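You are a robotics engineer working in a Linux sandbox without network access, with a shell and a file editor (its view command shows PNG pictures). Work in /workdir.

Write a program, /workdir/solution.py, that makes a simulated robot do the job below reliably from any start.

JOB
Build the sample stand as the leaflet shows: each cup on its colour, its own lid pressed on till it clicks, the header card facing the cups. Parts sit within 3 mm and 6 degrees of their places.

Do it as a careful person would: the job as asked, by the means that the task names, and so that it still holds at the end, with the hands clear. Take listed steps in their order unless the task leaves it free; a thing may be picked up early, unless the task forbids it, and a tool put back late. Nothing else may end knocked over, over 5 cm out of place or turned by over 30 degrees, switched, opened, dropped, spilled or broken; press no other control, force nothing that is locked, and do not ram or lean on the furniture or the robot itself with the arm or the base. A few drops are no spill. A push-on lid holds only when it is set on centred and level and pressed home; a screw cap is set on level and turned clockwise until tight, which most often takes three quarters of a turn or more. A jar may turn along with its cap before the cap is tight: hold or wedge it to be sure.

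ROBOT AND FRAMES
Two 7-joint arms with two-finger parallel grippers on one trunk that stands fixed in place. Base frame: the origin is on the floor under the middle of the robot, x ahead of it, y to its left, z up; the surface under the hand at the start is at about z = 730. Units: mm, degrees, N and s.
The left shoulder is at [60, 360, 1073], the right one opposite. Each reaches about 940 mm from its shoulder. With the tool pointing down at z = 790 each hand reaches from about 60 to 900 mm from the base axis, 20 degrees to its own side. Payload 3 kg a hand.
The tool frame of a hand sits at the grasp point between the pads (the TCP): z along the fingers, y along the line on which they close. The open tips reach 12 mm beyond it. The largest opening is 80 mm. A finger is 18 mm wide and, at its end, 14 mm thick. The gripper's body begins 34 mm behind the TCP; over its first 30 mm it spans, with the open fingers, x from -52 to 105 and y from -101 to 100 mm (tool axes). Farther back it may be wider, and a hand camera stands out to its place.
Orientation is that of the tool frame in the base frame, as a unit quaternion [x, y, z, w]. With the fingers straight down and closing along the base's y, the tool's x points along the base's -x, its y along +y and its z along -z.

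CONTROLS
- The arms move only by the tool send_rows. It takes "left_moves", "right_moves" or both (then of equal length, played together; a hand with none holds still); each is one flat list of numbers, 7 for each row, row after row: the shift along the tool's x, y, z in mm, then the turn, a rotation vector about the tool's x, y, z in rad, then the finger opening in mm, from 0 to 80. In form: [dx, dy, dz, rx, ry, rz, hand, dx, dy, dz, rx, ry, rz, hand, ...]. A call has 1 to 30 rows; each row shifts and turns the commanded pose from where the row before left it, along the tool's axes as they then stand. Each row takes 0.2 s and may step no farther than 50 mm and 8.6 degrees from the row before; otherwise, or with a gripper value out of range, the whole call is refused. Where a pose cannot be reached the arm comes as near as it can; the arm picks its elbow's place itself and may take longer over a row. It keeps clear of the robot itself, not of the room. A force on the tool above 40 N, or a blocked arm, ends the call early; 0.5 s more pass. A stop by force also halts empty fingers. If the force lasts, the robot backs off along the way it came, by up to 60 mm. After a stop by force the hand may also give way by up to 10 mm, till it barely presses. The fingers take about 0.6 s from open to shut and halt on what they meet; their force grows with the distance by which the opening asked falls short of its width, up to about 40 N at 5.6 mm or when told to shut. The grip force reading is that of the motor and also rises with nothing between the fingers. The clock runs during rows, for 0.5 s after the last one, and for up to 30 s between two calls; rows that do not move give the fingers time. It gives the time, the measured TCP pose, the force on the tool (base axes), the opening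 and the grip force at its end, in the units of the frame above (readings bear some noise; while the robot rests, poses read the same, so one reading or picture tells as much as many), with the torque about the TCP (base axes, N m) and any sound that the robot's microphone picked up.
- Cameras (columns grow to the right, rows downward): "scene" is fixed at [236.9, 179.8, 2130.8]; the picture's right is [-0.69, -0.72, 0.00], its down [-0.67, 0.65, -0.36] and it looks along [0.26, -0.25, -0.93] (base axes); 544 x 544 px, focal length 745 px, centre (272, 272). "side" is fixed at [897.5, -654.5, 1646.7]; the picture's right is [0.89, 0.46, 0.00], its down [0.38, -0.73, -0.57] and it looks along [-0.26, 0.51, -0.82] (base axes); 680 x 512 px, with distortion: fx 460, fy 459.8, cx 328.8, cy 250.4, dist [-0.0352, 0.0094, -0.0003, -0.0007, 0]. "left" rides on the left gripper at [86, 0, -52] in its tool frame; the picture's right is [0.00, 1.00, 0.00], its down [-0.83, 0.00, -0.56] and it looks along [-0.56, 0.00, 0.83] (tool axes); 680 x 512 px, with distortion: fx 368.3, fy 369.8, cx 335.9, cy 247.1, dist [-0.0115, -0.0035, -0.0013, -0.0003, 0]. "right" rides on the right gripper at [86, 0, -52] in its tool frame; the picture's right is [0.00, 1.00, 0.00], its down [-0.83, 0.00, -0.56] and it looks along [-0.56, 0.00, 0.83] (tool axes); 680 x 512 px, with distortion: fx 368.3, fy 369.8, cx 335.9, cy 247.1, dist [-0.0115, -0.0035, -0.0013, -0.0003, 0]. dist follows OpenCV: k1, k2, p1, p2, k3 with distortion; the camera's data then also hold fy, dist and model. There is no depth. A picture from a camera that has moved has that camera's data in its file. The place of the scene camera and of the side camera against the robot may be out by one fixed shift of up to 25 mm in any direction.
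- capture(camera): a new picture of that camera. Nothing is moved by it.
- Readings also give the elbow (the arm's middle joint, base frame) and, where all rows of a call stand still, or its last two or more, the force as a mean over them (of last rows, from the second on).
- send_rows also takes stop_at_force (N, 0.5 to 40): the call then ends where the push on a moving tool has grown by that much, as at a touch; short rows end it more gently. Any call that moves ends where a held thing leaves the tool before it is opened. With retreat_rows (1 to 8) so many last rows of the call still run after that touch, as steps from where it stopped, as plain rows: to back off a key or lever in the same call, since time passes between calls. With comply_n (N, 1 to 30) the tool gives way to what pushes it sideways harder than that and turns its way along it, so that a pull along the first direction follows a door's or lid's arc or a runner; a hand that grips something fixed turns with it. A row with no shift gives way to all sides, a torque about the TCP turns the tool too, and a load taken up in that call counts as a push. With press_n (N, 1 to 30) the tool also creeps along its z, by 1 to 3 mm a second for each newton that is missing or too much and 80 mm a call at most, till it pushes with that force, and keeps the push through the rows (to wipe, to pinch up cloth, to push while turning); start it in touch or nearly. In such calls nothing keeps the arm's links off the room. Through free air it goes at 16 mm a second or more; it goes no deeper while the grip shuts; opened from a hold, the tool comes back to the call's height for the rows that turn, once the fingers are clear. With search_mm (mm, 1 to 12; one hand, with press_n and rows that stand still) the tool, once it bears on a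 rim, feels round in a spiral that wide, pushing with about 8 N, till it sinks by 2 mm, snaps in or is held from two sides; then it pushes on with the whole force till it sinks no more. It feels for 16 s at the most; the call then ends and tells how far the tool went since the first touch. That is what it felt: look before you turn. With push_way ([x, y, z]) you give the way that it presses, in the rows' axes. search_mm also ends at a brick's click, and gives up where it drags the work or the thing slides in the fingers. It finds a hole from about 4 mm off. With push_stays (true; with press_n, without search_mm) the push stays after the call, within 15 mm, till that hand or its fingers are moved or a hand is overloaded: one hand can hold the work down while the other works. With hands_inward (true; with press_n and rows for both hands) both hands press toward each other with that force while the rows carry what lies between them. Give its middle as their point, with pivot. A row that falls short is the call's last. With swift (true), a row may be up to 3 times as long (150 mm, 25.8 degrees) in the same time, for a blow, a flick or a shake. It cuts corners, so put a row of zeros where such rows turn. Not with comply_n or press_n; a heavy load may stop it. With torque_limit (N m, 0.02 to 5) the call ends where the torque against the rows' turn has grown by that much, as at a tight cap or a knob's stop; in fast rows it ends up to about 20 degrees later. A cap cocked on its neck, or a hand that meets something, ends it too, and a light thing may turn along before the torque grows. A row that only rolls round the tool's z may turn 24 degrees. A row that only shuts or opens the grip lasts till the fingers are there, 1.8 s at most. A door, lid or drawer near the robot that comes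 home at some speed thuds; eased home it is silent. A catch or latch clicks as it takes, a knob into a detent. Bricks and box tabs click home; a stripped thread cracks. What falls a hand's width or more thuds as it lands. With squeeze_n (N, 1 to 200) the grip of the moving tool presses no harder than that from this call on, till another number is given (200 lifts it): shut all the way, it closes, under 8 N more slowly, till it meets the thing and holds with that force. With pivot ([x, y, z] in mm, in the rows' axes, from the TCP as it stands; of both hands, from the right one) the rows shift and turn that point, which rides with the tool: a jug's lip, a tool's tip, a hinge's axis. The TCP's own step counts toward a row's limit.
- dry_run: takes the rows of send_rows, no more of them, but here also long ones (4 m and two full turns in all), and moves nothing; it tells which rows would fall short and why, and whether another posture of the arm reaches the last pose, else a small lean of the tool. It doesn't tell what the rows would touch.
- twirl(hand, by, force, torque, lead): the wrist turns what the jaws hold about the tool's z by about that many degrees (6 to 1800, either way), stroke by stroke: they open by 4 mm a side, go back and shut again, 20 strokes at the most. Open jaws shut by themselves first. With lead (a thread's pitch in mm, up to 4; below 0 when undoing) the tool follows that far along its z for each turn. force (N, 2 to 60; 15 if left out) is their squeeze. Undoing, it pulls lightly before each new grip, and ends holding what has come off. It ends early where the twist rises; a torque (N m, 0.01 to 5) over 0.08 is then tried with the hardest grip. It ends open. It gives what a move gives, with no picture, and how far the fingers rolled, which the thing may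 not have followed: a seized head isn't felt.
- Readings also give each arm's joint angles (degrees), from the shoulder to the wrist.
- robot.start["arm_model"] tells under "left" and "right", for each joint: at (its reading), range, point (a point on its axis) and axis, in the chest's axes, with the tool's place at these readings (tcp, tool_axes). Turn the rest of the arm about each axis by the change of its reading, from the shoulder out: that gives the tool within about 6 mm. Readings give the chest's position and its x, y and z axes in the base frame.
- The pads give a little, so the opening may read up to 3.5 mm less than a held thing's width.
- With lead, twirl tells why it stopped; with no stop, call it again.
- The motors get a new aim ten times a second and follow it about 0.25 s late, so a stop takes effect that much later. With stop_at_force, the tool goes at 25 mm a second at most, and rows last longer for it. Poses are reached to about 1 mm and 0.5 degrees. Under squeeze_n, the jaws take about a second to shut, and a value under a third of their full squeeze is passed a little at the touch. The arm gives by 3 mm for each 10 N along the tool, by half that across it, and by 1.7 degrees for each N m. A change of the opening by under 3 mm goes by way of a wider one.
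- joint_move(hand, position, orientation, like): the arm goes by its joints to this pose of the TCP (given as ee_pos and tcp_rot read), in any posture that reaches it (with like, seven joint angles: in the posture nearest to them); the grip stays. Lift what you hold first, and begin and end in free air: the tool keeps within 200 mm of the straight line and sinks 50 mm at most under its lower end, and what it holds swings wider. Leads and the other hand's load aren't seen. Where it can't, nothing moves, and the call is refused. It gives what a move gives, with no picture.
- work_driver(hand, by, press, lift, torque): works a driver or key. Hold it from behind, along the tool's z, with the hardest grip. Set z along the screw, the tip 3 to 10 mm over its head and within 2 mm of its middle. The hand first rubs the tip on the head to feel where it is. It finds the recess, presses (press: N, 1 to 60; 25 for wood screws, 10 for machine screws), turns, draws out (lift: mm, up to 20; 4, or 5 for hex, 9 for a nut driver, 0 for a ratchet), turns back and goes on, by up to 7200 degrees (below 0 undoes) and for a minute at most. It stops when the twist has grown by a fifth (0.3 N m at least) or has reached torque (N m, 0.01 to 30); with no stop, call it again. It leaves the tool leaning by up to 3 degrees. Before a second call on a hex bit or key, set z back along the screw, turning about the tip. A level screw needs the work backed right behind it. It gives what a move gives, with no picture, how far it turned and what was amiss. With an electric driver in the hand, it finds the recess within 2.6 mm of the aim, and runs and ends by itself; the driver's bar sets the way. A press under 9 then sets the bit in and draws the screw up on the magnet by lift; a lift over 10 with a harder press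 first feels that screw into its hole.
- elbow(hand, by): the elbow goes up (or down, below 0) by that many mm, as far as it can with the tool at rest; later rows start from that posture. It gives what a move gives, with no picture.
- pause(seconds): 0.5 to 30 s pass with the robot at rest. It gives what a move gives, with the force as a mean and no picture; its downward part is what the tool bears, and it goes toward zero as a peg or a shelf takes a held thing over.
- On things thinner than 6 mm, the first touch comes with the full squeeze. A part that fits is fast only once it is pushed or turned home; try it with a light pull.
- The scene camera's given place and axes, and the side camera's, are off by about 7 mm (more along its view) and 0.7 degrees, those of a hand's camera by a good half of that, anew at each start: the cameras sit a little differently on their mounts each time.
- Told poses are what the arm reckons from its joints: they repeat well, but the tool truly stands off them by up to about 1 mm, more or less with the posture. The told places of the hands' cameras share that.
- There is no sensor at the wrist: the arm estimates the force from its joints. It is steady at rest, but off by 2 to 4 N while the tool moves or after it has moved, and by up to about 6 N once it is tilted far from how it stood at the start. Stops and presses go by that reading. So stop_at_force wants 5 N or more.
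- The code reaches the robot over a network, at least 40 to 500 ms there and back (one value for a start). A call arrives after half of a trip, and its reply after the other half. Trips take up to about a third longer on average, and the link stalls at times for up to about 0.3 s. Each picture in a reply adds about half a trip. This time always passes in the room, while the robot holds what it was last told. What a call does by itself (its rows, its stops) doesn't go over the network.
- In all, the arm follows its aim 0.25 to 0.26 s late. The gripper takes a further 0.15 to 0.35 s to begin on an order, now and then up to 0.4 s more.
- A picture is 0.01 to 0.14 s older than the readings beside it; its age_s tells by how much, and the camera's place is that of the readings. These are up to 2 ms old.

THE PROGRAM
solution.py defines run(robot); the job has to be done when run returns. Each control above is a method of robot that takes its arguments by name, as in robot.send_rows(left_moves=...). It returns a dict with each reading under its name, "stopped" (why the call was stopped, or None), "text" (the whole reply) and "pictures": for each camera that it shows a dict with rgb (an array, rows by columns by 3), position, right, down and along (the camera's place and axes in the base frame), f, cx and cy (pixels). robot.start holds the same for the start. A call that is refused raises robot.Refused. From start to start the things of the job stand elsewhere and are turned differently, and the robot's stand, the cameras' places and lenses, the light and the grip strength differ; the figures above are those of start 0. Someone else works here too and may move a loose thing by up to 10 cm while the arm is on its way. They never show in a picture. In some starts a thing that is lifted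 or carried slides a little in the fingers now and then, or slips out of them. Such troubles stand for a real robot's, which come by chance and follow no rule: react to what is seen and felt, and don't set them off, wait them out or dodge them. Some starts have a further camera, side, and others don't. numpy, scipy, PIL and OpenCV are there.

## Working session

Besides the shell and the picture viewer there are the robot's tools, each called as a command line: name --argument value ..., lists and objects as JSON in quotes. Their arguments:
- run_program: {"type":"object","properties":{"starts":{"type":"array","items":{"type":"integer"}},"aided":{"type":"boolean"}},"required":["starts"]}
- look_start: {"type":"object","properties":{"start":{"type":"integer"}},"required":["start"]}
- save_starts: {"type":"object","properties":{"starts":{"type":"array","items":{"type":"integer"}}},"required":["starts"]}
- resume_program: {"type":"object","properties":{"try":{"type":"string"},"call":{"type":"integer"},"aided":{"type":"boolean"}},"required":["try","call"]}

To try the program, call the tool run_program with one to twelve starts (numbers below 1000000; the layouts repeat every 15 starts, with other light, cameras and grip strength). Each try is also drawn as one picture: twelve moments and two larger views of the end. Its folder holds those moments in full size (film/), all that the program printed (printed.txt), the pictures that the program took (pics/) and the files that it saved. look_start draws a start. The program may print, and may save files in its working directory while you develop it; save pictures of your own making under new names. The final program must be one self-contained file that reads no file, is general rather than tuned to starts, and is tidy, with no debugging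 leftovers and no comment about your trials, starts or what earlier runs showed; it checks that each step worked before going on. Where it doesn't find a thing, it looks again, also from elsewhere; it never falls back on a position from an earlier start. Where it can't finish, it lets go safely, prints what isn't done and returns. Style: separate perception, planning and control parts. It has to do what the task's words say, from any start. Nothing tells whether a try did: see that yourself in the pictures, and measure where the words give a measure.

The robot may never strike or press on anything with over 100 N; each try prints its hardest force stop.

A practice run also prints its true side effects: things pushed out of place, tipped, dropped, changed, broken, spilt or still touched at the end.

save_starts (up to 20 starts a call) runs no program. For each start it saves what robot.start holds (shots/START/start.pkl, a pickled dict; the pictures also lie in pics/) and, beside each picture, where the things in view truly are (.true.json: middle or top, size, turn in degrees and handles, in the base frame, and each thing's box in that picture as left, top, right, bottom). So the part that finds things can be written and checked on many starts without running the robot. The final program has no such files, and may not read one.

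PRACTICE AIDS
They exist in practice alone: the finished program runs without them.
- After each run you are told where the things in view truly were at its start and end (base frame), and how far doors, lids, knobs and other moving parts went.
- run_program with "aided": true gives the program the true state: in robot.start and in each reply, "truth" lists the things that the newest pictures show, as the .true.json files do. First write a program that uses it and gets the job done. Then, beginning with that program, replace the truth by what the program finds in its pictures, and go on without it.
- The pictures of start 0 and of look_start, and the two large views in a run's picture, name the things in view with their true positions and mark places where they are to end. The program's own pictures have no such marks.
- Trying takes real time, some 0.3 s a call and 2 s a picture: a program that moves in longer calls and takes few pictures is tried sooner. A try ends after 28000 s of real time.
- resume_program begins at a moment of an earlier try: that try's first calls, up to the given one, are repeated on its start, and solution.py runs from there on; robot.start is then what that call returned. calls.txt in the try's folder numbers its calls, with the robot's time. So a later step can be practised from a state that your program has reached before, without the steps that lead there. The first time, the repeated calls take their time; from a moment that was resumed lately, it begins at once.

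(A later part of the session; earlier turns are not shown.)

```bash
cd /workdir; ls; wc -l src/*.py dev/*.py; cat dev/build.sh dev/ctx.sh dev/log.py dev/skip.py
```

```text
__pycache__
dev
pics
runs
shots
solution.py
src
src_v1
src_v2
src_v3
start0
   265 src/a_geom.py
   204 src/b_parts.py
   343 src/c_vision.py
   217 src/d_detect.py
   474 src/e_plan.py
   162 src/f_control.py
   400 src/g_job.py
   143 src/h_steps.py
     2 dev/b.py
     3 dev/blob.py
    32 dev/colstat.py
  2208 dev/core.py
    43 dev/data.py
   100 dev/dimfit.py
   111 dev/dims.py
    31 dev/e1.py
    12 dev/e2.py
     4 dev/ed.py
    23 dev/ik.py
    43 dev/lib0.py
    74 dev/log.py
    10 dev/mos.py
    24 dev/rect.py
    19 dev/skip.py
     7 dev/st.py
    12 dev/t1.py
    18 dev/t10.py
    12 dev/t11.py
    18 dev/t12.py
    25 dev/t13.py
    15 dev/t14.py
    11 dev/t15.py
    15 dev/t16.py
    12 dev/t17.py
    16 dev/t2.py
    25 dev/t20.py
    11 dev/t3.py
     8 dev/t4.py
    12 dev/t5.py
    29 dev/t6.py
     9 dev/t6s.py
    30 dev/t7.py
     4 dev/t8.py
    11 dev/t9.py
    15 dev/tr.py
    19 dev/view.py
    23 dev/x1.py
     6 dev/x2.py
    10 dev/x2b.py
    27 dev/x3.py
    16 dev/x4.py
    19 dev/x5.py
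  5382 total
#!/bin/bash
# build.sh [extra dev file]: concatenates the modules
cd /workdir; cat src/[a-y]_*.py > dev/core.py
if [ -n "$1" ]; then cat dev/core.py "$@" > solution.py; else cp dev/core.py solution.py; fi
python3 -m py_compile solution.py
#!/bin/bash
# ctx.sh RUN CALL_FROM CALL_TO : log lines in a range of calls
awk -v a=$2 -v b=$3 '{c=substr($1,3)+0} c>=a && c<=b' /workdir/runs/$1/log.txt | grep -v "  find \|STATE\|    width" | sed -e 's/ [0-9]*s\] */] /' -e 's/send_rows //' -e 's/; the commanded pose is now the measured one//' -e 's/  */ /g' | cut -c1-${4:-150}


# ---- development only ----
import pickle as _pk, time as _time
np.set_printoptions(precision=2, suppress=True, linewidth=200)
_T0 = _time.time(); _N = [0]; _C = [0]
import builtins as _bi
_LOG = open('log.txt', 'w')
def note(*a): _bi.print(f'[c{_C[0]} p{_N[0]} {_time.time()-_T0:.0f}s]', *a, flush=True, file=_LOG)
def print(*a): note(*a); _bi.print(f'[c{_C[0]}]', str(a[0])[:90])
def _wrap(cls, name, after):
    old = getattr(cls, name) if isinstance(cls, type) else cls[name]
    def new(*a, **k):
        r = old(*a, **k); after(r, *a, **k); return r
    setattr(cls, name, new) if isinstance(cls, type) else cls.__setitem__(name, new)
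def _call(r, self, control, **k):
    _C[0] += 1
    extra = [l for l in r['text'].split('\n') if l and not l.startswith(('left_', 'right_', 'time_s', 'chest')) and 'joints allow' not in l and not l.startswith('stops so far')]
    extra = [l.replace("the force on the tool changed by as much as was asked; the commanded pose now lies on the row's line, as far along as the tool got", 'touch') for l in extra]
    if control != 'capture' and extra and extra != ['every row is in reach']: note(' ', control, {a: b for a, b in k.items() if 'moves' not in a and a != 'push_way'}, ' | '.join(extra)[:260])
_wrap(Link, 'call', _call)
def _look(p, self):
    _N[0] += 1
    _pk.dump(dict(rgb=cv2.imencode('.png', p.rgb)[1], told=p.told, tool=p.tool, opening=p.opening, side=self.side, corr=self.camera.correction, tint=self.camera.table_tint, focal=p.focal, centre=p.centre, dist=p.distortion), open(f'p{_N[0]}.pkl', 'wb'))
_wrap(Arm, 'look', _look)
_B = []
_wrap(Workbench, '__init__', lambda r, self, *a: _B.append(self))
def _dump(tag, thing, start, fit):
    _pk.dump(dict(kind=thing.kind, colour=thing.colour, start=start, pose=fit.pose, members=[(k, c, t.seat) for t in _B[0].things if t.seat is not None for k, c in [(t.kind, t.colour)]] if thing.kind == 'stand' else None), open(f'f{_N[0]}_{tag}_{thing.kind}.pkl', 'wb'))
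    note(' ', tag, thing, f'agree {fit.agreement:.2f}/{fit.points}', 'moved', untwist(inverse(start) @ fit.pose) if tag == 'see' else untwist(fit.pose @ inverse(start)))
_wrap(globals(), 'confirm', lambda r, thing, pose, *a, **k: _dump('see', thing, pose, r))
_F = []
_wrap(globals(), 'fit_in_hand', lambda r, shape, held, *a, **k: _F.append((held, r)))
_oldsee = Workbench.see_hold
def _see(self, *a, **k):
    hold = self.hold
    try: return _oldsee(self, *a, **k)
    finally:
        if _F: _dump('hand', hold.thing, *_F.pop()); note('    width', hold.arm.width)
Workbench.see_hold = _see
_wrap(globals(), 'misfit', lambda r, thing, pose, goal: note('  misfit', thing, round(r, 2), untwist(inverse(goal) @ pose)))
_wrap(globals(), 'find', lambda r, thing, *a: note('  find', thing, round(r[0], 2), None if r[1] is None else (r[1][:3, 3].round(1), round(yaw_of(r[1]), 1))))
_wrap(Arm, 'press', lambda r, self, way, force, *a, **k: note('  press', force, r, self.pose[:3, 3], 'F', self.force, 'w', self.width))
_wrap(Arm, 'settle', lambda r, self, goal, *a, **k: note('  settle', untwist(inverse(goal) @ self.pose)))
_wrap(Arm, 'feel', lambda r, self, goal, *a, **k: note('  feel short', round(r, 2), 'F', self.force))
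_wrap(Arm, 'reaches', lambda r, self, *a: r or note('  NOT REACHED'))
_wrap(Arm, 'shut', lambda r, self, *f: note('  shut', self.width, self.read('finger_force')))
_oldtake = Workbench.take
def _take(self, thing, pick):
    note('TAKE', thing, pick.side, 'cost', round(pick.cost, 1), 'at', pick.tool[:3, 3].round(), 'lean', round(180 - tilt_of(pick.tool)), 'roll', round(roll(pick.side, pick.tool)), 'w', pick.grip.width, round(pick.opening), 'rough' if pick.grip.rough else '', 'TIP' if pick.second is not None else '')
    return _oldtake(self, thing, pick)
Workbench.take = _take
_wrap(Assembly, 'check_seated', lambda r, self, *a: save_state(self, str(_C[0])))
_wrap(Workbench, 'lift', lambda r, self: note('  lifted', self.hold.thing, self.hold.arm.width, self.hold.arm.read('finger_force')))
_wrap(Workbench, 'survey', lambda r, self: save_state(self, str(_C[0])))
def save_state(b, name):
    _pk.dump(dict(level=b.level, home=b.card_home, dragged=b.dragged, poses=[(t.pose, t.seat) for t in b.things], heights=b.planner.surroundings.heights, cams={s: (a.camera.correction, a.camera.table_tint, a.camera.told_mount, a.opening) for s, a in b.arms.items()}), open(f'state_{name}.pkl', 'wb'))
    note('STATE', name)
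def load_state(b, blob):
    S = _pk.loads(blob); b.level = S['level']; b.card_home = S['home']; b.dragged = S.get('dragged', False)
    for t, (p, s) in zip(b.things, S['poses']): t.pose, t.seat = p, s
    for s, a in b.arms.items():
        a.camera.correction, a.camera.table_tint, m, a.opening = S['cams'][s]; a.camera.mounts = [untwist(m)] * 7
    U = Surroundings.__new__(Surroundings); U.origin = np.array([200.0, -760.0, b.level]); U.heights = S['heights']
    U.room = 8 * (ndimage.distance_transform_edt(~(8 * np.arange(42) < U.heights[..., None])) - 0.5)
    b.planner = Planner(b.things, U, b.level, b.failed_picks)
_oldplay = Arm.play
def _play(self, rows, **k):
    try: return _oldplay(self, rows, **k)
    except Slip:
        h = _B[0].hold
        note('SLIP', h and h.thing, 'at', h and h.pose[:3, 3].round(), 'base frame', h and (inverse(_B[0].base.pose) @ h.pose)[:3, 3].round(), 'w', self.width); raise
Arm.play = _play
_wrap(Workbench, 'still_held', lambda r, self: note('  still held', r))
_SKIP = []
_oldsteps = Assembly.steps
Assembly.steps = lambda self: [(s, t) for s, t in _oldsteps(self) if t not in _SKIP]
_oldloose = Workbench.loose
Workbench.loose = lambda self: [t for t in _oldloose(self) if t not in _SKIP]
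_oldsurvey = Workbench.survey
def _survey(self):
    _oldsurvey(self)
    for t in self.loose():
        if t.pose is None:
            print(f'LOST {t} (pictures up to {_N[0]})')
            if t.kind in ('upright', 'shelf'): raise SystemExit
            _SKIP.append(t)
            if t.kind == 'cup': _SKIP.append(self.lids[COLOURS.index(t.colour)])
Workbench.survey = _survey
_oldrun = run
def run(robot):
    try: _oldrun(robot)
    except SystemExit: pass
```

```bash
cd /workdir; cat src/g_job.py
```

```text
# ======================================================================================
# The job: keeping track of the parts, and taking and setting them down
# ======================================================================================

TABLE, TRAVEL_HEIGHT = 730.0, 215.0
PARKING = (400, 520, 1020, 0)
SURVEY = ((400, 400, 1000, 0), (400, 110, 1000, 0), (650, 110, 1000, 0), (650, 400, 1000, 0),
          (810, 430, 1040, -90), (560, 300, 960, -90), (660, 170, 980, -165))
SECOND_LOOK = ((420, 300, 960, -165), (560, 420, 960, -165), (720, 300, 1000, 0), (520, 250, 960, 45), (720, 150, 1000, -90))
SQUEEZES = {'upright': 30, 'shelf': 200, 'peg': 20, 'cup': 1, 'lid': 20, 'card': 30}
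CUP_DENT = 5.0
UP = np.array([0.0, 0.0, 1.0])


def mirrored(side, x, y, z, yaw):
    """A pose of the left hand, pointing down, or its mirror image for the right one."""
    return flat(x, SIDES[side] * y, z, SIDES[side] * yaw) @ DOWN


def raised(pose, height):
    return shift(z=height) @ pose


def misfit(thing, pose, goal):
    """How far any point of a part is from where it would be at the goal."""
    if not thing.shape.period:
        goal = goal @ turn('z', yaw_of(inverse(goal) @ pose))
    corners = thing.shape.corners()
    return np.linalg.norm(apply(pose, corners) - apply(goal, corners), axis=1).max()


@dataclass
class Hold:
    """A part between an arm's fingers: the grip as it is by now, and the shift that frees the part from
    the opening into which it is going."""
    arm: Arm
    thing: Thing
    grip: Grip
    way_out: np.ndarray = None

    @property
    def held(self):
        """The part's pose in the tool frame."""
        return inverse(self.grip.tool)

    @property
    def width(self):
        return self.grip.width

    @property
    def pose(self):
        return self.arm.pose @ self.held

    @property
    def shape(self):
        if self.thing.kind != 'cup':
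            return self.thing.shape
        return Squeezed(self.thing.shape, min(1.0, (self.arm.width + 1) / self.width))

    @property
    def filled(self):
        """Whether the fingers stand as far apart as the part asks."""
        return 0.75 * self.width - 1.5 < self.arm.width < self.width + 2

    def tool_for(self, pose):
        return pose @ self.grip.tool


class Workbench:
    """What is where, and the looking and moving that all steps share."""

    def __init__(self, robot):
        self.link = Link(robot)
        self.arms = {side: Arm(self.link, side) for side in SIDES}
        self.base, self.shelf = Thing('base', base_shape()), Thing('shelf', shelf_shape())
        self.card, self.holder = Thing('card', card_shape()), Thing('holder', holder_shape())
        self.uprights = [Thing('upright', upright_shape()) for _ in range(2)]
        self.pegs = [Thing('peg', peg_shape()) for _ in range(2)]
        self.cups = [Thing('cup', cup_shape(colour), colour) for colour in COLOURS]
        self.lids = [Thing('lid', lid_shape(colour), colour) for colour in COLOURS]
        self.parts = [self.base, self.shelf, self.card, *self.cups, *self.uprights, *self.lids, *self.pegs]
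        self.things = [*self.parts, self.holder]
        self.level, self.planner, self.hold = TABLE, None, None
        self.card_home, self.dragged = None, False
        self.failed_picks, self.focus = [], None

    # ---- seeing ----

    def free_arms(self):
        return [arm for arm in self.arms.values() if self.hold is None or arm is not self.hold.arm]

    def tour(self, views):
        """Pictures of the table from the free hands."""
        pictures = []
        for arm in self.free_arms():
            own, arm.opening = [], 80.0
            for view in views:
                self.travel(arm, mirrored(arm.side, *view))
                own.append(arm.look())
            if arm.camera.table_tint is None:
                calibrate_on_fingers(arm.camera, own[:3])
                learn_table_tint(arm.camera, own, self.level)
            pictures += own
        return pictures

    def look_round(self, point):
        """Close pictures of a place from several sides."""
        pictures = []
        for side, tool in self.planner.viewpoints(point, [arm.side for arm in self.free_arms()]):
            self.arms[side].opening = 80.0
            self.travel(self.arms[side], tool)
            pictures.append(self.arms[side].look())
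        return pictures

    def survey(self):
        """Finds the stand and all loose parts anew, and maps what else stands about."""
        close = [] if self.focus is None else self.look_round(self.focus)
        for thing in self.loose():
            thing.pose = None
        pictures = close
        for views in (SURVEY, SECOND_LOOK):
            pictures += self.tour(views)
            self.find_stand(pictures)
            for thing in self.loose():
                if thing.pose is None:
                    self.find_on_table(thing, pictures)
            if all(thing.pose is not None for thing in [self.base, *self.loose()]):
                break
        if self.base.pose is None:
            raise Trouble('the base is not to be seen')
        for thing in self.parts:
            if thing.seat is not None and not self.see(thing, pictures, SEATED).good(0.45):
                self.find_on_table(thing, pictures)
        if self.planner is None:
            self.level += adjust(pictures, [thing for thing in self.things if thing.pose is not None])
        self.planner = Planner(self.things, Surroundings(pictures, self.things, self.level), self.level, self.failed_picks)

    def loose(self):
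        held = self.hold and self.hold.thing
        return [thing for thing in self.parts if thing.seat is None and thing not in (self.base, held)]

    def find_stand(self, pictures):
        stand = self.stand()
        backing, stand.pose = find(stand, pictures, [], self.level)
        if backing > 0.3:
            if self.planner is None:
                self.level += adjust(pictures, [stand], (10, 8, 6, 4, 3, 2))
            self.move_stand(stand.pose)

    def find_on_table(self, thing, pictures):
        last, thing.pose = thing.pose, None
        backing, pose = find(thing, pictures, self.parts if thing is self.card else self.things, self.level)
        if backing > (0.3 if thing.seat is None else 1.0):
            thing.pose, thing.seat = pose, None
            if thing is self.card:
                self.stand_card(pose)
        else:
            thing.pose = last

    def stand_card(self, pose):
        """Notes where the card stands in its holder, and the holder's first place."""
        self.card.pose, self.holder.pose = pose, flat(*pose[:2, 3], self.level, yaw_of(pose))
        if self.card_home is None:
            self.card_home = pose

    def stand(self):
        """The base with all that is mounted on it."""
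        members = [(self.base.shape, np.eye(4))] + [(t.shape, t.seat) for t in self.things if t.seat is not None]
        return Thing('stand', Group(members), pose=self.base.pose)

    def move_stand(self, pose):
        self.base.pose = pose
        for thing in self.things:
            if thing.seat is not None:
                thing.pose = pose @ thing.seat

    def see(self, thing, pictures, spread):
        """Fits a part that is not in the hand to pictures."""
        others = [] if thing.kind == 'stand' else known(self.things, thing)
        if self.hold is not None:
            others.append((self.hold.shape, pictures[0].hand @ self.hold.held))
        return confirm(thing, thing.pose, pictures, others, spread)

    def see_stand(self, picture):
        fit = self.see(self.stand(), [picture], STAND_AT_REST)
        if not fit.good(0.4):
            raise Trouble('the stand is not where it was')
        self.move_stand(fit.pose)

    def see_hold(self, roughly=False):
        """Measures how the part sits in the fingers. Where it is hidden or that need not be known,
        their opening is proof enough."""
        hold, picture = self.hold, self.hold.arm.look()
        others = blockers(picture, hold.thing.shape, hold.pose, self.things)
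        fit = fit_in_hand(hold.shape, hold.held, picture, others, SOFT_IN_HAND if hold.thing.kind == 'cup' else IN_HAND)
        if not hold.filled or not (fit.good(0.4) or fit.points < 25 or roughly):
            raise Trouble(f'the {hold.thing} is not in the fingers as it was taken')
        if fit.good(0.4):
            hold.grip = replace(hold.grip, tool=inverse(fit.pose))
        return picture

    # ---- moving ----

    def make_way(self, arm):
        for other in self.arms.values():
            if other is not arm:
                self.park(other)

    def choose(self, plans):
        """The cheapest plan that the robot's own reckoning agrees with."""
        height = self.level + TRAVEL_HEIGHT
        for plan in plans[:6]:
            arm, tool = self.arms[plan.pick.side], plan.pick.tool
            self.make_way(arm)
            if arm.reaches(arm.route(tool, height) + route(arm.side, tool, plan.target @ plan.pick.grip.tool, height)):
                return plan
        return plans[0]

    def travel(self, arm, goal, above=0.0):
        """Takes an empty hand over all things to a pose or to so far above it."""
        self.make_way(arm)
        end = raised(goal, above)
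        arm.move(*arm.route(goal, max(end[2, 3], self.level + TRAVEL_HEIGHT))[:-1], end)

    def carry(self, pose):
        """Brings the held part to a pose, looking at it on the way. Returns the last picture."""
        hold, arm = self.hold, self.hold.arm
        self.make_way(arm)
        for _ in range(6):
            goal = hold.tool_for(pose)
            path = [goal]
            if np.linalg.norm((goal - arm.pose)[:2, 3]) > 15 or gap(goal, arm.pose)[1] > 10:
                path = self.planner.carrying_route(arm.side, arm.pose, arm.roll, goal, hold.thing, hold.held) + path
            near = len(path) < 17
            try:
                arm.move(*(path if near else path[:-9]), step=30)
            except Slip:
                near = False
                arm.still(4)
            picture = self.see_hold(hold.grip.rough and hold.thing.kind == 'peg')
            if near:
                return picture
        raise Trouble(f'the {hold.thing} does not get to its place')

    def park(self, arm):
        goal = mirrored(arm.side, *PARKING)
        if gap(arm.pose, goal)[0] > 30:
            arm.move(*arm.route(goal, self.level + TRAVEL_HEIGHT))

    def take(self, thing, pick):
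        """Looks at the part from near by, brings the fingers round it and shuts them."""
        arm = self.arms[pick.side]
        arm.opening, self.focus = pick.opening, thing.middle
        self.travel(arm, pick.tool, 65)
        fit = self.see(thing, [arm.look()], STANDING)
        if not fit.good():
            raise Trouble(f'the {thing} is not where it was')
        correction = fit.pose @ inverse(thing.pose)
        tool, thing.pose = correction @ pick.tool, fit.pose
        clear = apply(thing.pose, thing.shape.corners())[:, 2].max() - tool[2, 3] + FINGER_TIP + 8
        arm.move(raised(tool, clear + 12), step=20)
        arm.settle(raised(tool, clear), 6 * UP, tolerance=0.8, tries=2)
        if arm.feel(UP * (tool - arm.pose)[2, 3], 7) > 2.5:
            self.failed_picks.append(pick.tool)
            raise Trouble(f'the fingers met something on the way to the {thing}')
        if pick.second is not None:
            arm.move(correction @ pick.second, step=3)
        arm.shut(SQUEEZES[thing.kind], pick.grip.width - CUP_DENT if thing.kind == 'cup' else 0.0)
        x, _, z = (inverse(tool) @ arm.pose)[:3, 3] * (pick.second is None)
        hold = Hold(arm, thing, replace(pick.grip, tool=pick.grip.tool @ shift(x, 0, z)))
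        if not hold.filled:
            self.failed_picks.append(pick.tool)
            raise Trouble(f'the fingers missed the {thing}')
        self.hold, thing.pose, thing.seat = hold, None, None

    def lift(self):
        hold = self.hold
        with suppress(Slip):
            hold.arm.slide(25 * hold.pose[:3, 2] if hold.thing is self.card else 15 * UP, step=8)
        self.see_hold(hold.grip.rough and hold.thing.kind == 'peg')

    def let_go(self):
        hold, self.hold = self.hold, None
        hold.thing.pose = hold.pose
        hold.arm.open(hold.width + 8)
        hold.arm.slide(20 * UP, step=8)
        hold.arm.slide(40 * UP)

    def lag(self, goal, way):
        """How far the held part still is from a pose, along a direction."""
        return (goal - self.hold.pose)[:3, 3] @ way

    def line_up(self, goal, way, depth, point=(0, 0, 0), tolerance=0.35):
        """Brings a point of the held part in front of an opening that begins so far before the goal."""
        hold = self.hold
        hold.arm.settle(shift(*-(depth + 3) * way) @ hold.tool_for(goal), -6 * way, apply(hold.held, point), tolerance)
        hold.way_out = -(depth + 6) * way

    def plug_in(self, goal, depth):
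        """Pushes the held part down into an opening, and feels round for it where it bears on the rim."""
        self.line_up(goal, -UP, depth)
        if self.hold.arm.feel((self.lag(goal, -UP) + 2) * -UP) > 3.5:
            for _ in range(2):
                if self.lag(goal, -UP) > 1.5:
                    self.hold.arm.press(-UP, 9, search_mm=3)

    def back_out(self):
        way_out, self.hold.way_out = self.hold.way_out, None
        if way_out is not None:
            self.hold.arm.slide(way_out, step=6, comply_n=4)

    def set_down(self, pose):
        hold = self.hold
        self.carry(raised(pose, 25))
        if hold.thing is self.card:
            self.plug_in(pose, HOLDER_TOP - CARD_SEAT)
        else:
            hold.arm.feel((self.lag(pose, -UP) - 0.5) * -UP, 5)
        self.let_go()
        hold.thing.pose = flat(*hold.thing.pose[:2, 3], pose[2, 3], yaw_of(hold.thing.pose))

    def relay(self, plan):
        self.take(plan.thing, plan.pick)
        self.lift()
        self.set_down(plan.target)
        if plan.pick.grip.rough:
            self.find_on_table(plan.thing, self.look_round(plan.thing.middle))

    def drag(self, plan):
        """Drags the card along in its holder."""
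        for obstacle in plan.obstacles:
            plans = self.planner.asides(obstacle, [self.card.pose, *plan.path])
            if not plans:
                raise Trouble(f'the {obstacle} is in the way of the card')
            self.relay(self.choose(plans))
        self.take(self.card, plan.pick)
        self.see_hold()
        hold, self.dragged = self.hold, True
        hold.arm.move(*(raised(hold.tool_for(pose), 2.5) for pose in [hold.pose, *plan.path]), step=8)
        hold.arm.slide(-2 * UP)
        self.let_go()
        self.stand_card(flat(*self.card.pose[:2, 3], self.level + CARD_SEAT, yaw_of(self.card.pose)))

    def fetch(self, thing, seats, ignore=()):
        """Takes the part so that it can go to one of the seats. Returns that seat."""
        targets = [(self.base.pose @ seat @ symmetry, 0) for seat in seats for symmetry in symmetries(thing)]
        for _ in range(6):
            if self.hold is not None:
                if places := self.planner.placings(self.hold.arm.side, self.hold.grip, thing, targets, ignore):
                    return inverse(self.base.pose) @ places[0][1]
                self.put_away()
            if thing.pose is None:
                raise Trouble(f'the {thing} is not to be seen')
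            if plans := self.planner.plans(thing, targets, ignore):
                self.take(thing, self.choose(plans).pick)
                self.lift()
                continue
            movable = [t for t in self.loose() if t.pose is not None and t not in (thing, self.card, self.shelf)]
            if plans := (self.planner.relays(thing, targets, ignore)
                         or self.planner.unblockings(thing, targets, ignore, movable)):
                self.relay(self.choose(plans))
            elif self.card.pose is not None and (plans := self.planner.clearings(thing, self.card, self.holder)):
                self.drag(self.choose(plans))
            else:
                break
        raise Trouble(f'no hand can take the {thing} to its place')

    def still_held(self):
        """Whether the part is still between the fingers. The grip for a cup stays open without it."""
        hold = self.hold
        hold.arm.still(4)
        if hold.filled and hold.thing.kind == 'cup':
            return fit_in_hand(hold.shape, hold.held, hold.arm.look(), (), SOFT_IN_HAND).good(0.35)
        return hold.filled

    def put_away(self):
        """Sets the held part down on a free spot, or the card in its holder. Keeps it if the hand can't."""
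        hold = self.hold
        if hold.thing is self.card:
            targets = [(raised(self.holder.pose, CARD_SEAT), 0)]
        else:
            targets = [(spot @ symmetry, gap(spot, hold.pose)[0] / 100)
                       for spot in self.planner.free_spots(hold.thing)[:8] for symmetry in symmetries(hold.thing)]
        if places := self.planner.placings(hold.arm.side, replace(hold.grip, run_up=0.0), hold.thing, targets):
            self.set_down(places[0][1])

    def free_hands(self):
        """Puts away what a hand still holds, and takes both hands off."""
        if self.hold is not None:
            self.focus = apply(self.hold.pose, self.hold.thing.centre)
            if self.still_held():
                self.back_out()
                self.put_away()
            else:
                self.hold = None
        for arm in self.free_arms():
            arm.open(max(arm.opening, arm.width + 10))
            self.park(arm)
```

```bash
cd /workdir; cat src/h_steps.py src/f_control.py
```

```text
# ======================================================================================
# The job: the leaflet's steps
# ======================================================================================

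class Assembly(Workbench):

    def aim(self, picture, seat, receiver):
        """Measures the stand. Returns the seat, moved by the play of the part that offers it."""
        self.see_stand(picture)
        if receiver is None:
            return seat
        fit, before = self.see(receiver, [picture], PLAY), receiver.seat
        if not fit.good(0.3, 0):
            raise Trouble(f'the {receiver} is not where it was')
        if fit.good():
            receiver.pose, receiver.seat = fit.pose, inverse(self.base.pose) @ fit.pose
        return receiver.seat @ inverse(before) @ seat

    def mount(self, seat, offset, set_in, receiver=None):
        """Sets the held part in its seat from an offset, and lets go only when it is seen to sit right."""
        hold = self.hold
        for tries_left in (2, 1, 0):
            seat = self.aim(self.carry(shift(*offset) @ self.base.pose @ seat), seat, receiver)
            doubt = set_in(self.base.pose @ seat)
            self.see_stand(self.see_hold())
            if misfit(hold.thing, hold.pose, self.base.pose @ seat) < 2.5 and not (doubt and tries_left):
                self.let_go()
                return self.check_seated(hold.thing, seat, hold.arm)
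            self.back_out()
        raise Trouble(f'the {hold.thing} does not go into its place')

    def check_seated(self, thing, seat, arm):
        """Looks whether a part has stayed in its seat; in doubt, also from another side."""
        pictures, self.focus = [], thing.middle
        for _ in range(2):
            if pictures:
                arm.move(raised(arm.pose, 40), raised(arm.pose @ turn('z', np.copysign(60, roll(arm.side, arm.pose))), 40))
            pictures.append(arm.look())
            fit = self.see(thing, pictures, SEATED)
            if fit.good(0.45) and misfit(thing, fit.pose, self.base.pose @ seat) < 3:
                thing.pose, thing.seat = fit.pose, inverse(self.base.pose) @ fit.pose
                return
        raise Trouble(f'the {thing} has not stayed in its place')

    def plug(self, seat, depth, aside=0.0):
        self.mount(seat, (depth + 15) * UP + aside * self.base.pose[:3, 1], lambda goal: self.plug_in(goal, depth))

    @staticmethod
    def vacant(seats, things):
        return [seat for seat in seats if all(t.seat is None or gap(seat, t.seat)[0] > 50 for t in things)]

    def fit_upright(self, upright):
        seats = [flat(x, ROW_Y, MORTISE_FLOOR) for x in span(MORTISE_X)]
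        self.plug(self.fetch(upright, self.vacant(seats, self.uprights)), BASE_TOP - MORTISE_FLOOR)

    def fit_shelf(self, shelf):
        first, second = sorted((apply(t.seat, [0, 0, SHOULDER]) for t in self.uprights), key=lambda point: point[0])
        x, y, _ = second - first
        seat = flat(*(first + second)[:2] / 2, MORTISE_FLOOR + SHOULDER, np.degrees(np.arctan2(y, x)))
        self.plug(self.fetch(shelf, [seat], self.uprights), UPRIGHT_HEIGHT - SHOULDER)

    def fit_peg(self, peg):
        seats = [flat(*t.seat[:2, 3], MORTISE_FLOOR + CROSS_HOLE_Z - PEG_SIDE / 2, yaw_of(t.seat)) for t in self.uprights]
        seat = self.fetch(peg, self.vacant(seats, self.pegs), [self.shelf, *self.uprights])
        upright = min(self.uprights, key=lambda upright: gap(upright.seat, seat)[0])
        self.mount(seat, 8 * UP - PEG_RUN_UP * (self.base.pose @ seat)[:3, 1], self.push_peg, upright)

    def push_peg(self, goal):
        """Nothing stops a peg at its place, and the stand slides easily, so it goes by distance alone."""
        way = goal[:3, 1]
        self.line_up(goal, way, PEG_HALF + 11, (0, PEG_HALF, 0))
        for longest in (np.inf, PEG_HALF, PEG_HALF):
            if 1 < self.lag(goal, way) < longest:
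                self.hold.arm.feel((self.lag(goal, way) + 0.4) * way)

    def place_cup(self, cup):
        seat = self.fetch(cup, [flat(*apply(self.shelf.seat, [DOT_X[cup.colour], 0, 0])[:2], BASE_TOP)], [self.shelf])
        self.mount(seat, (SHELF_TOP - BASE_TOP + 15) * UP, self.lower_cup)

    def lower_cup(self, goal):
        self.line_up(goal, -UP, SHELF_TOP - BASE_TOP, tolerance=0.6)
        self.hold.arm.feel(self.lag(goal, -UP) * -UP)

    def press_lid(self, lid):
        cup, height = self.cups[COLOURS.index(lid.colour)], CUP_HEIGHT[lid.colour]
        seat = self.fetch(lid, [flat(*apply(cup.seat, [0, 0, height])[:2], BASE_TOP + height - LID_OVERLAP)], [cup])
        self.mount(seat, (LID_OVERLAP + 20) * UP, self.snap_lid, cup)

    def snap_lid(self, goal):
        """Presses ever harder till the lid snaps on. Returns True if no snap was heard."""
        hold, snaps = self.hold, self.link.snaps
        self.line_up(goal, -UP, LID_OVERLAP)
        hold.arm.feel(-10 * UP, 5, step=2)
        for force in (14, 22, 30):
            hold.arm.press(-UP, force, 1.0)
            if self.link.snaps > snaps:
                return False
        return True

    def fit_card(self, card):
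        if card.pose is not None and self.dragged and (plans := self.planner.drags(card, self.holder, [(self.card_home, 0)])):
            self.drag(self.choose(plans))
            self.dragged = False
        self.plug(self.fetch(card, [shift(0, SLOT_Y, SLOT_FLOOR)], [self.holder]), BASE_TOP - SLOT_FLOOR, 8.0)

    def steps(self):
        return ([(self.fit_upright, t) for t in self.uprights] + [(self.fit_shelf, self.shelf)]
                + [(self.fit_peg, t) for t in self.pegs] + [(self.place_cup, t) for t in self.cups]
                + [(self.press_lid, t) for t in self.lids] + [(self.fit_card, self.card)])

    def pending(self):
        return [(step, thing) for step, thing in self.steps() if thing.seat is None]

    def build(self):
        """Does the steps in their order. After any trouble it frees the hands and looks over the table again."""
        troubles, in_order = Counter(), False
        while self.pending():
            try:
                if not in_order:
                    self.free_hands()
                    self.survey()
                    in_order = True
                step, thing = self.pending()[0]
                step(thing)
            except Trouble as trouble:
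                print(f'Trouble: {trouble}.')
                thing, in_order = self.pending()[0][1], False
                troubles[thing] += 1
                if troubles[thing] > 4:
                    break


def run(robot):
    job = Assembly(robot)
    for action in (job.build, job.free_hands):
        try:
            action()
        except Trouble as trouble:
            print(f'Stopped: {trouble}.')
    missing = [str(thing) for _, thing in job.pending()]
    print(f'Not in place: {", ".join(missing)}.' if missing else 'The stand is built.')


# ======================================================================================
# Control: one arm's moves, grip and camera
# ======================================================================================

class Trouble(Exception):
    """A step went wrong in a way that another try may mend."""


class Slip(Trouble):
    """The robot felt a held thing leave the fingers."""


class Link:
    """The robot, its newest readings, and a count of the snaps and clicks that it has heard."""

    def __init__(self, robot):
        self.robot, self.readings, self.snaps = robot, robot.start, 0

    def call(self, control, **arguments):
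        try:
            reply = getattr(self.robot, control)(**arguments)
        except self.robot.Refused as refusal:
            raise Trouble(f'the robot refuses: {refusal}') from refusal
        if 'left_ee_pos' in reply:
            self.readings = reply
        self.snaps += bool(re.search('heard:.*(snap|click)', reply['text']))
        return reply


def rows_through(start, poses, step, angle=8.0):
    """Row steps (mm and rad, along the tool's axes) that lead in straight lines through the poses."""
    rows = []
    for goal in poses:
        change = untwist(inverse(start) @ goal)
        count = int(max(np.linalg.norm(change[:3]) / step, np.linalg.norm(change[3:]) / angle)) + 1
        for index in range(count):
            turned = twist([0, 0, 0, *(change[3:] * index / count)])
            rows.append([*(change[:3] / count @ turned[:3, :3]), *np.radians(change[3:] / count)])
        start = goal
    return rows


class Arm:
    def __init__(self, link, side):
        self.link, self.side = link, side
        self.camera = Camera()
        self.opening = 80.0
        self.exact = None

    def read(self, name):
        return self.link.readings[f'{self.side}_{name}']

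    @property
    def pose(self):
        """The tool's pose; a picture taken since the last move tells its turn more finely than the readings."""
        if self.exact is not None:
            return self.exact
        pose = shift(*self.read('ee_pos'))
        pose[:3, :3] = Rotation.from_quat(self.read('tcp_rot')).as_matrix()
        return pose

    @property
    def width(self):
        return self.read('width')

    @property
    def force(self):
        return np.array(self.read('ft_force'))

    @property
    def roll(self):
        return SIDES[self.side] * (self.read('joint angles')[-1] - ROLL_MIDDLE)

    def route(self, goal, height):
        return route(self.side, self.pose, goal, height, self.roll)

    def moves(self, rows):
        return {f'{self.side}_moves': [float(value) for row in rows for value in (*row, self.opening)]}

    def send(self, rows, **options):
        """Plays the rows. Returns the last reply."""
        self.exact = None
        for first in range(0, len(rows), 30):
            reply = self.link.call('send_rows', **self.moves(rows[first:first + 30]), **options)
            if reply['stopped']:
                break
        return reply

    def play(self, rows, **options):
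        """Plays rows that nothing should stop."""
        stopped = self.send(rows, **options)['stopped']
        if stopped:
            raise (Slip if 'left the tool' in stopped else Trouble)(f'the {self.side} arm was {stopped}')

    def still(self, count=1, **options):
        return self.send([[0.0] * 6] * count, **options)

    def reaches(self, poses):
        rows = rows_through(self.pose, poses, 400, 70)
        return 'every row is in reach' in self.link.call('dry_run', **self.moves(rows[:30]))['text']

    def move(self, *poses, step=45.0):
        """Moves through free air."""
        self.play(rows_through(self.pose, poses, step))
        distance, angle = gap(self.pose, poses[-1])
        if distance > 8 or angle > 4:
            raise Trouble(f'the {self.side} arm falls short of its goal')

    def shift_rows(self, shifts, step):
        return rows_through(self.pose, [shift(*total) @ self.pose for total in np.cumsum(shifts, axis=0)], step)

    def slide(self, *shifts, step=20.0, **options):
        """Shifts the tool along the base's axes and leaves its turn alone."""
        self.play(self.shift_rows(shifts, step), **options)

    def feel(self, way, force=6.0, step=3.0):
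        """Moves slowly by a shift or till it touches, and eases a push. Returns how far short it stopped."""
        goal, before, along = self.pose[:3, 3] + way, self.force, way / np.linalg.norm(way)
        self.send(self.shift_rows([way], step), stop_at_force=force)
        short = (goal - self.pose[:3, 3]) @ along
        if (before - self.force) @ along > 6:
            self.slide(-1.5 * along)
        return short

    def press(self, way, force, seconds=0.6, **options):
        """Pushes in a direction with a force."""
        self.still(round(seconds / 0.2), press_n=force, push_way=(way @ self.pose[:3, :3]).tolist(), **options)

    def settle(self, goal, back, point=(0, 0, 0), tolerance=0.35, tries=5):
        """Brings a point that rides with the tool (in its axes) to its place at the goal. The arm moves in
        small jumps, so it backs off and comes again till it is near enough."""
        way = back / np.linalg.norm(back)
        self.move(goal, step=10.0)
        if gap(goal, self.pose)[1] > 0.55:
            self.move(shift(*back) @ goal, goal, step=10.0)
        for _ in range(tries):
            error = apply(goal, point) - apply(self.pose, point)
            if np.linalg.norm(error - (error @ way) * way) < tolerance and abs(error @ way) < 1.2:
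                break
            self.slide(back + 0.75 * error, -back)

    def shut(self, force, opening=0.0):
        """Shuts the fingers with a force, but no farther than to an opening. A light grip needs time to settle."""
        self.opening = opening
        self.still(2 if force > 8 else 1, squeeze_n=force)
        for _ in range(0 if force > 8 else 6):
            before = self.width
            self.link.call('pause', seconds=1.0)
            if abs(before - self.width) < 0.4:
                break

    def open(self, opening):
        self.opening = float(min(opening, 80))
        self.still(2)

    def look(self):
        data = self.link.call('capture', camera=self.side)['pictures'][self.side]
        picture = Picture(data, self.camera, self.pose, self.width)
        self.exact = picture.tool
        return picture
```

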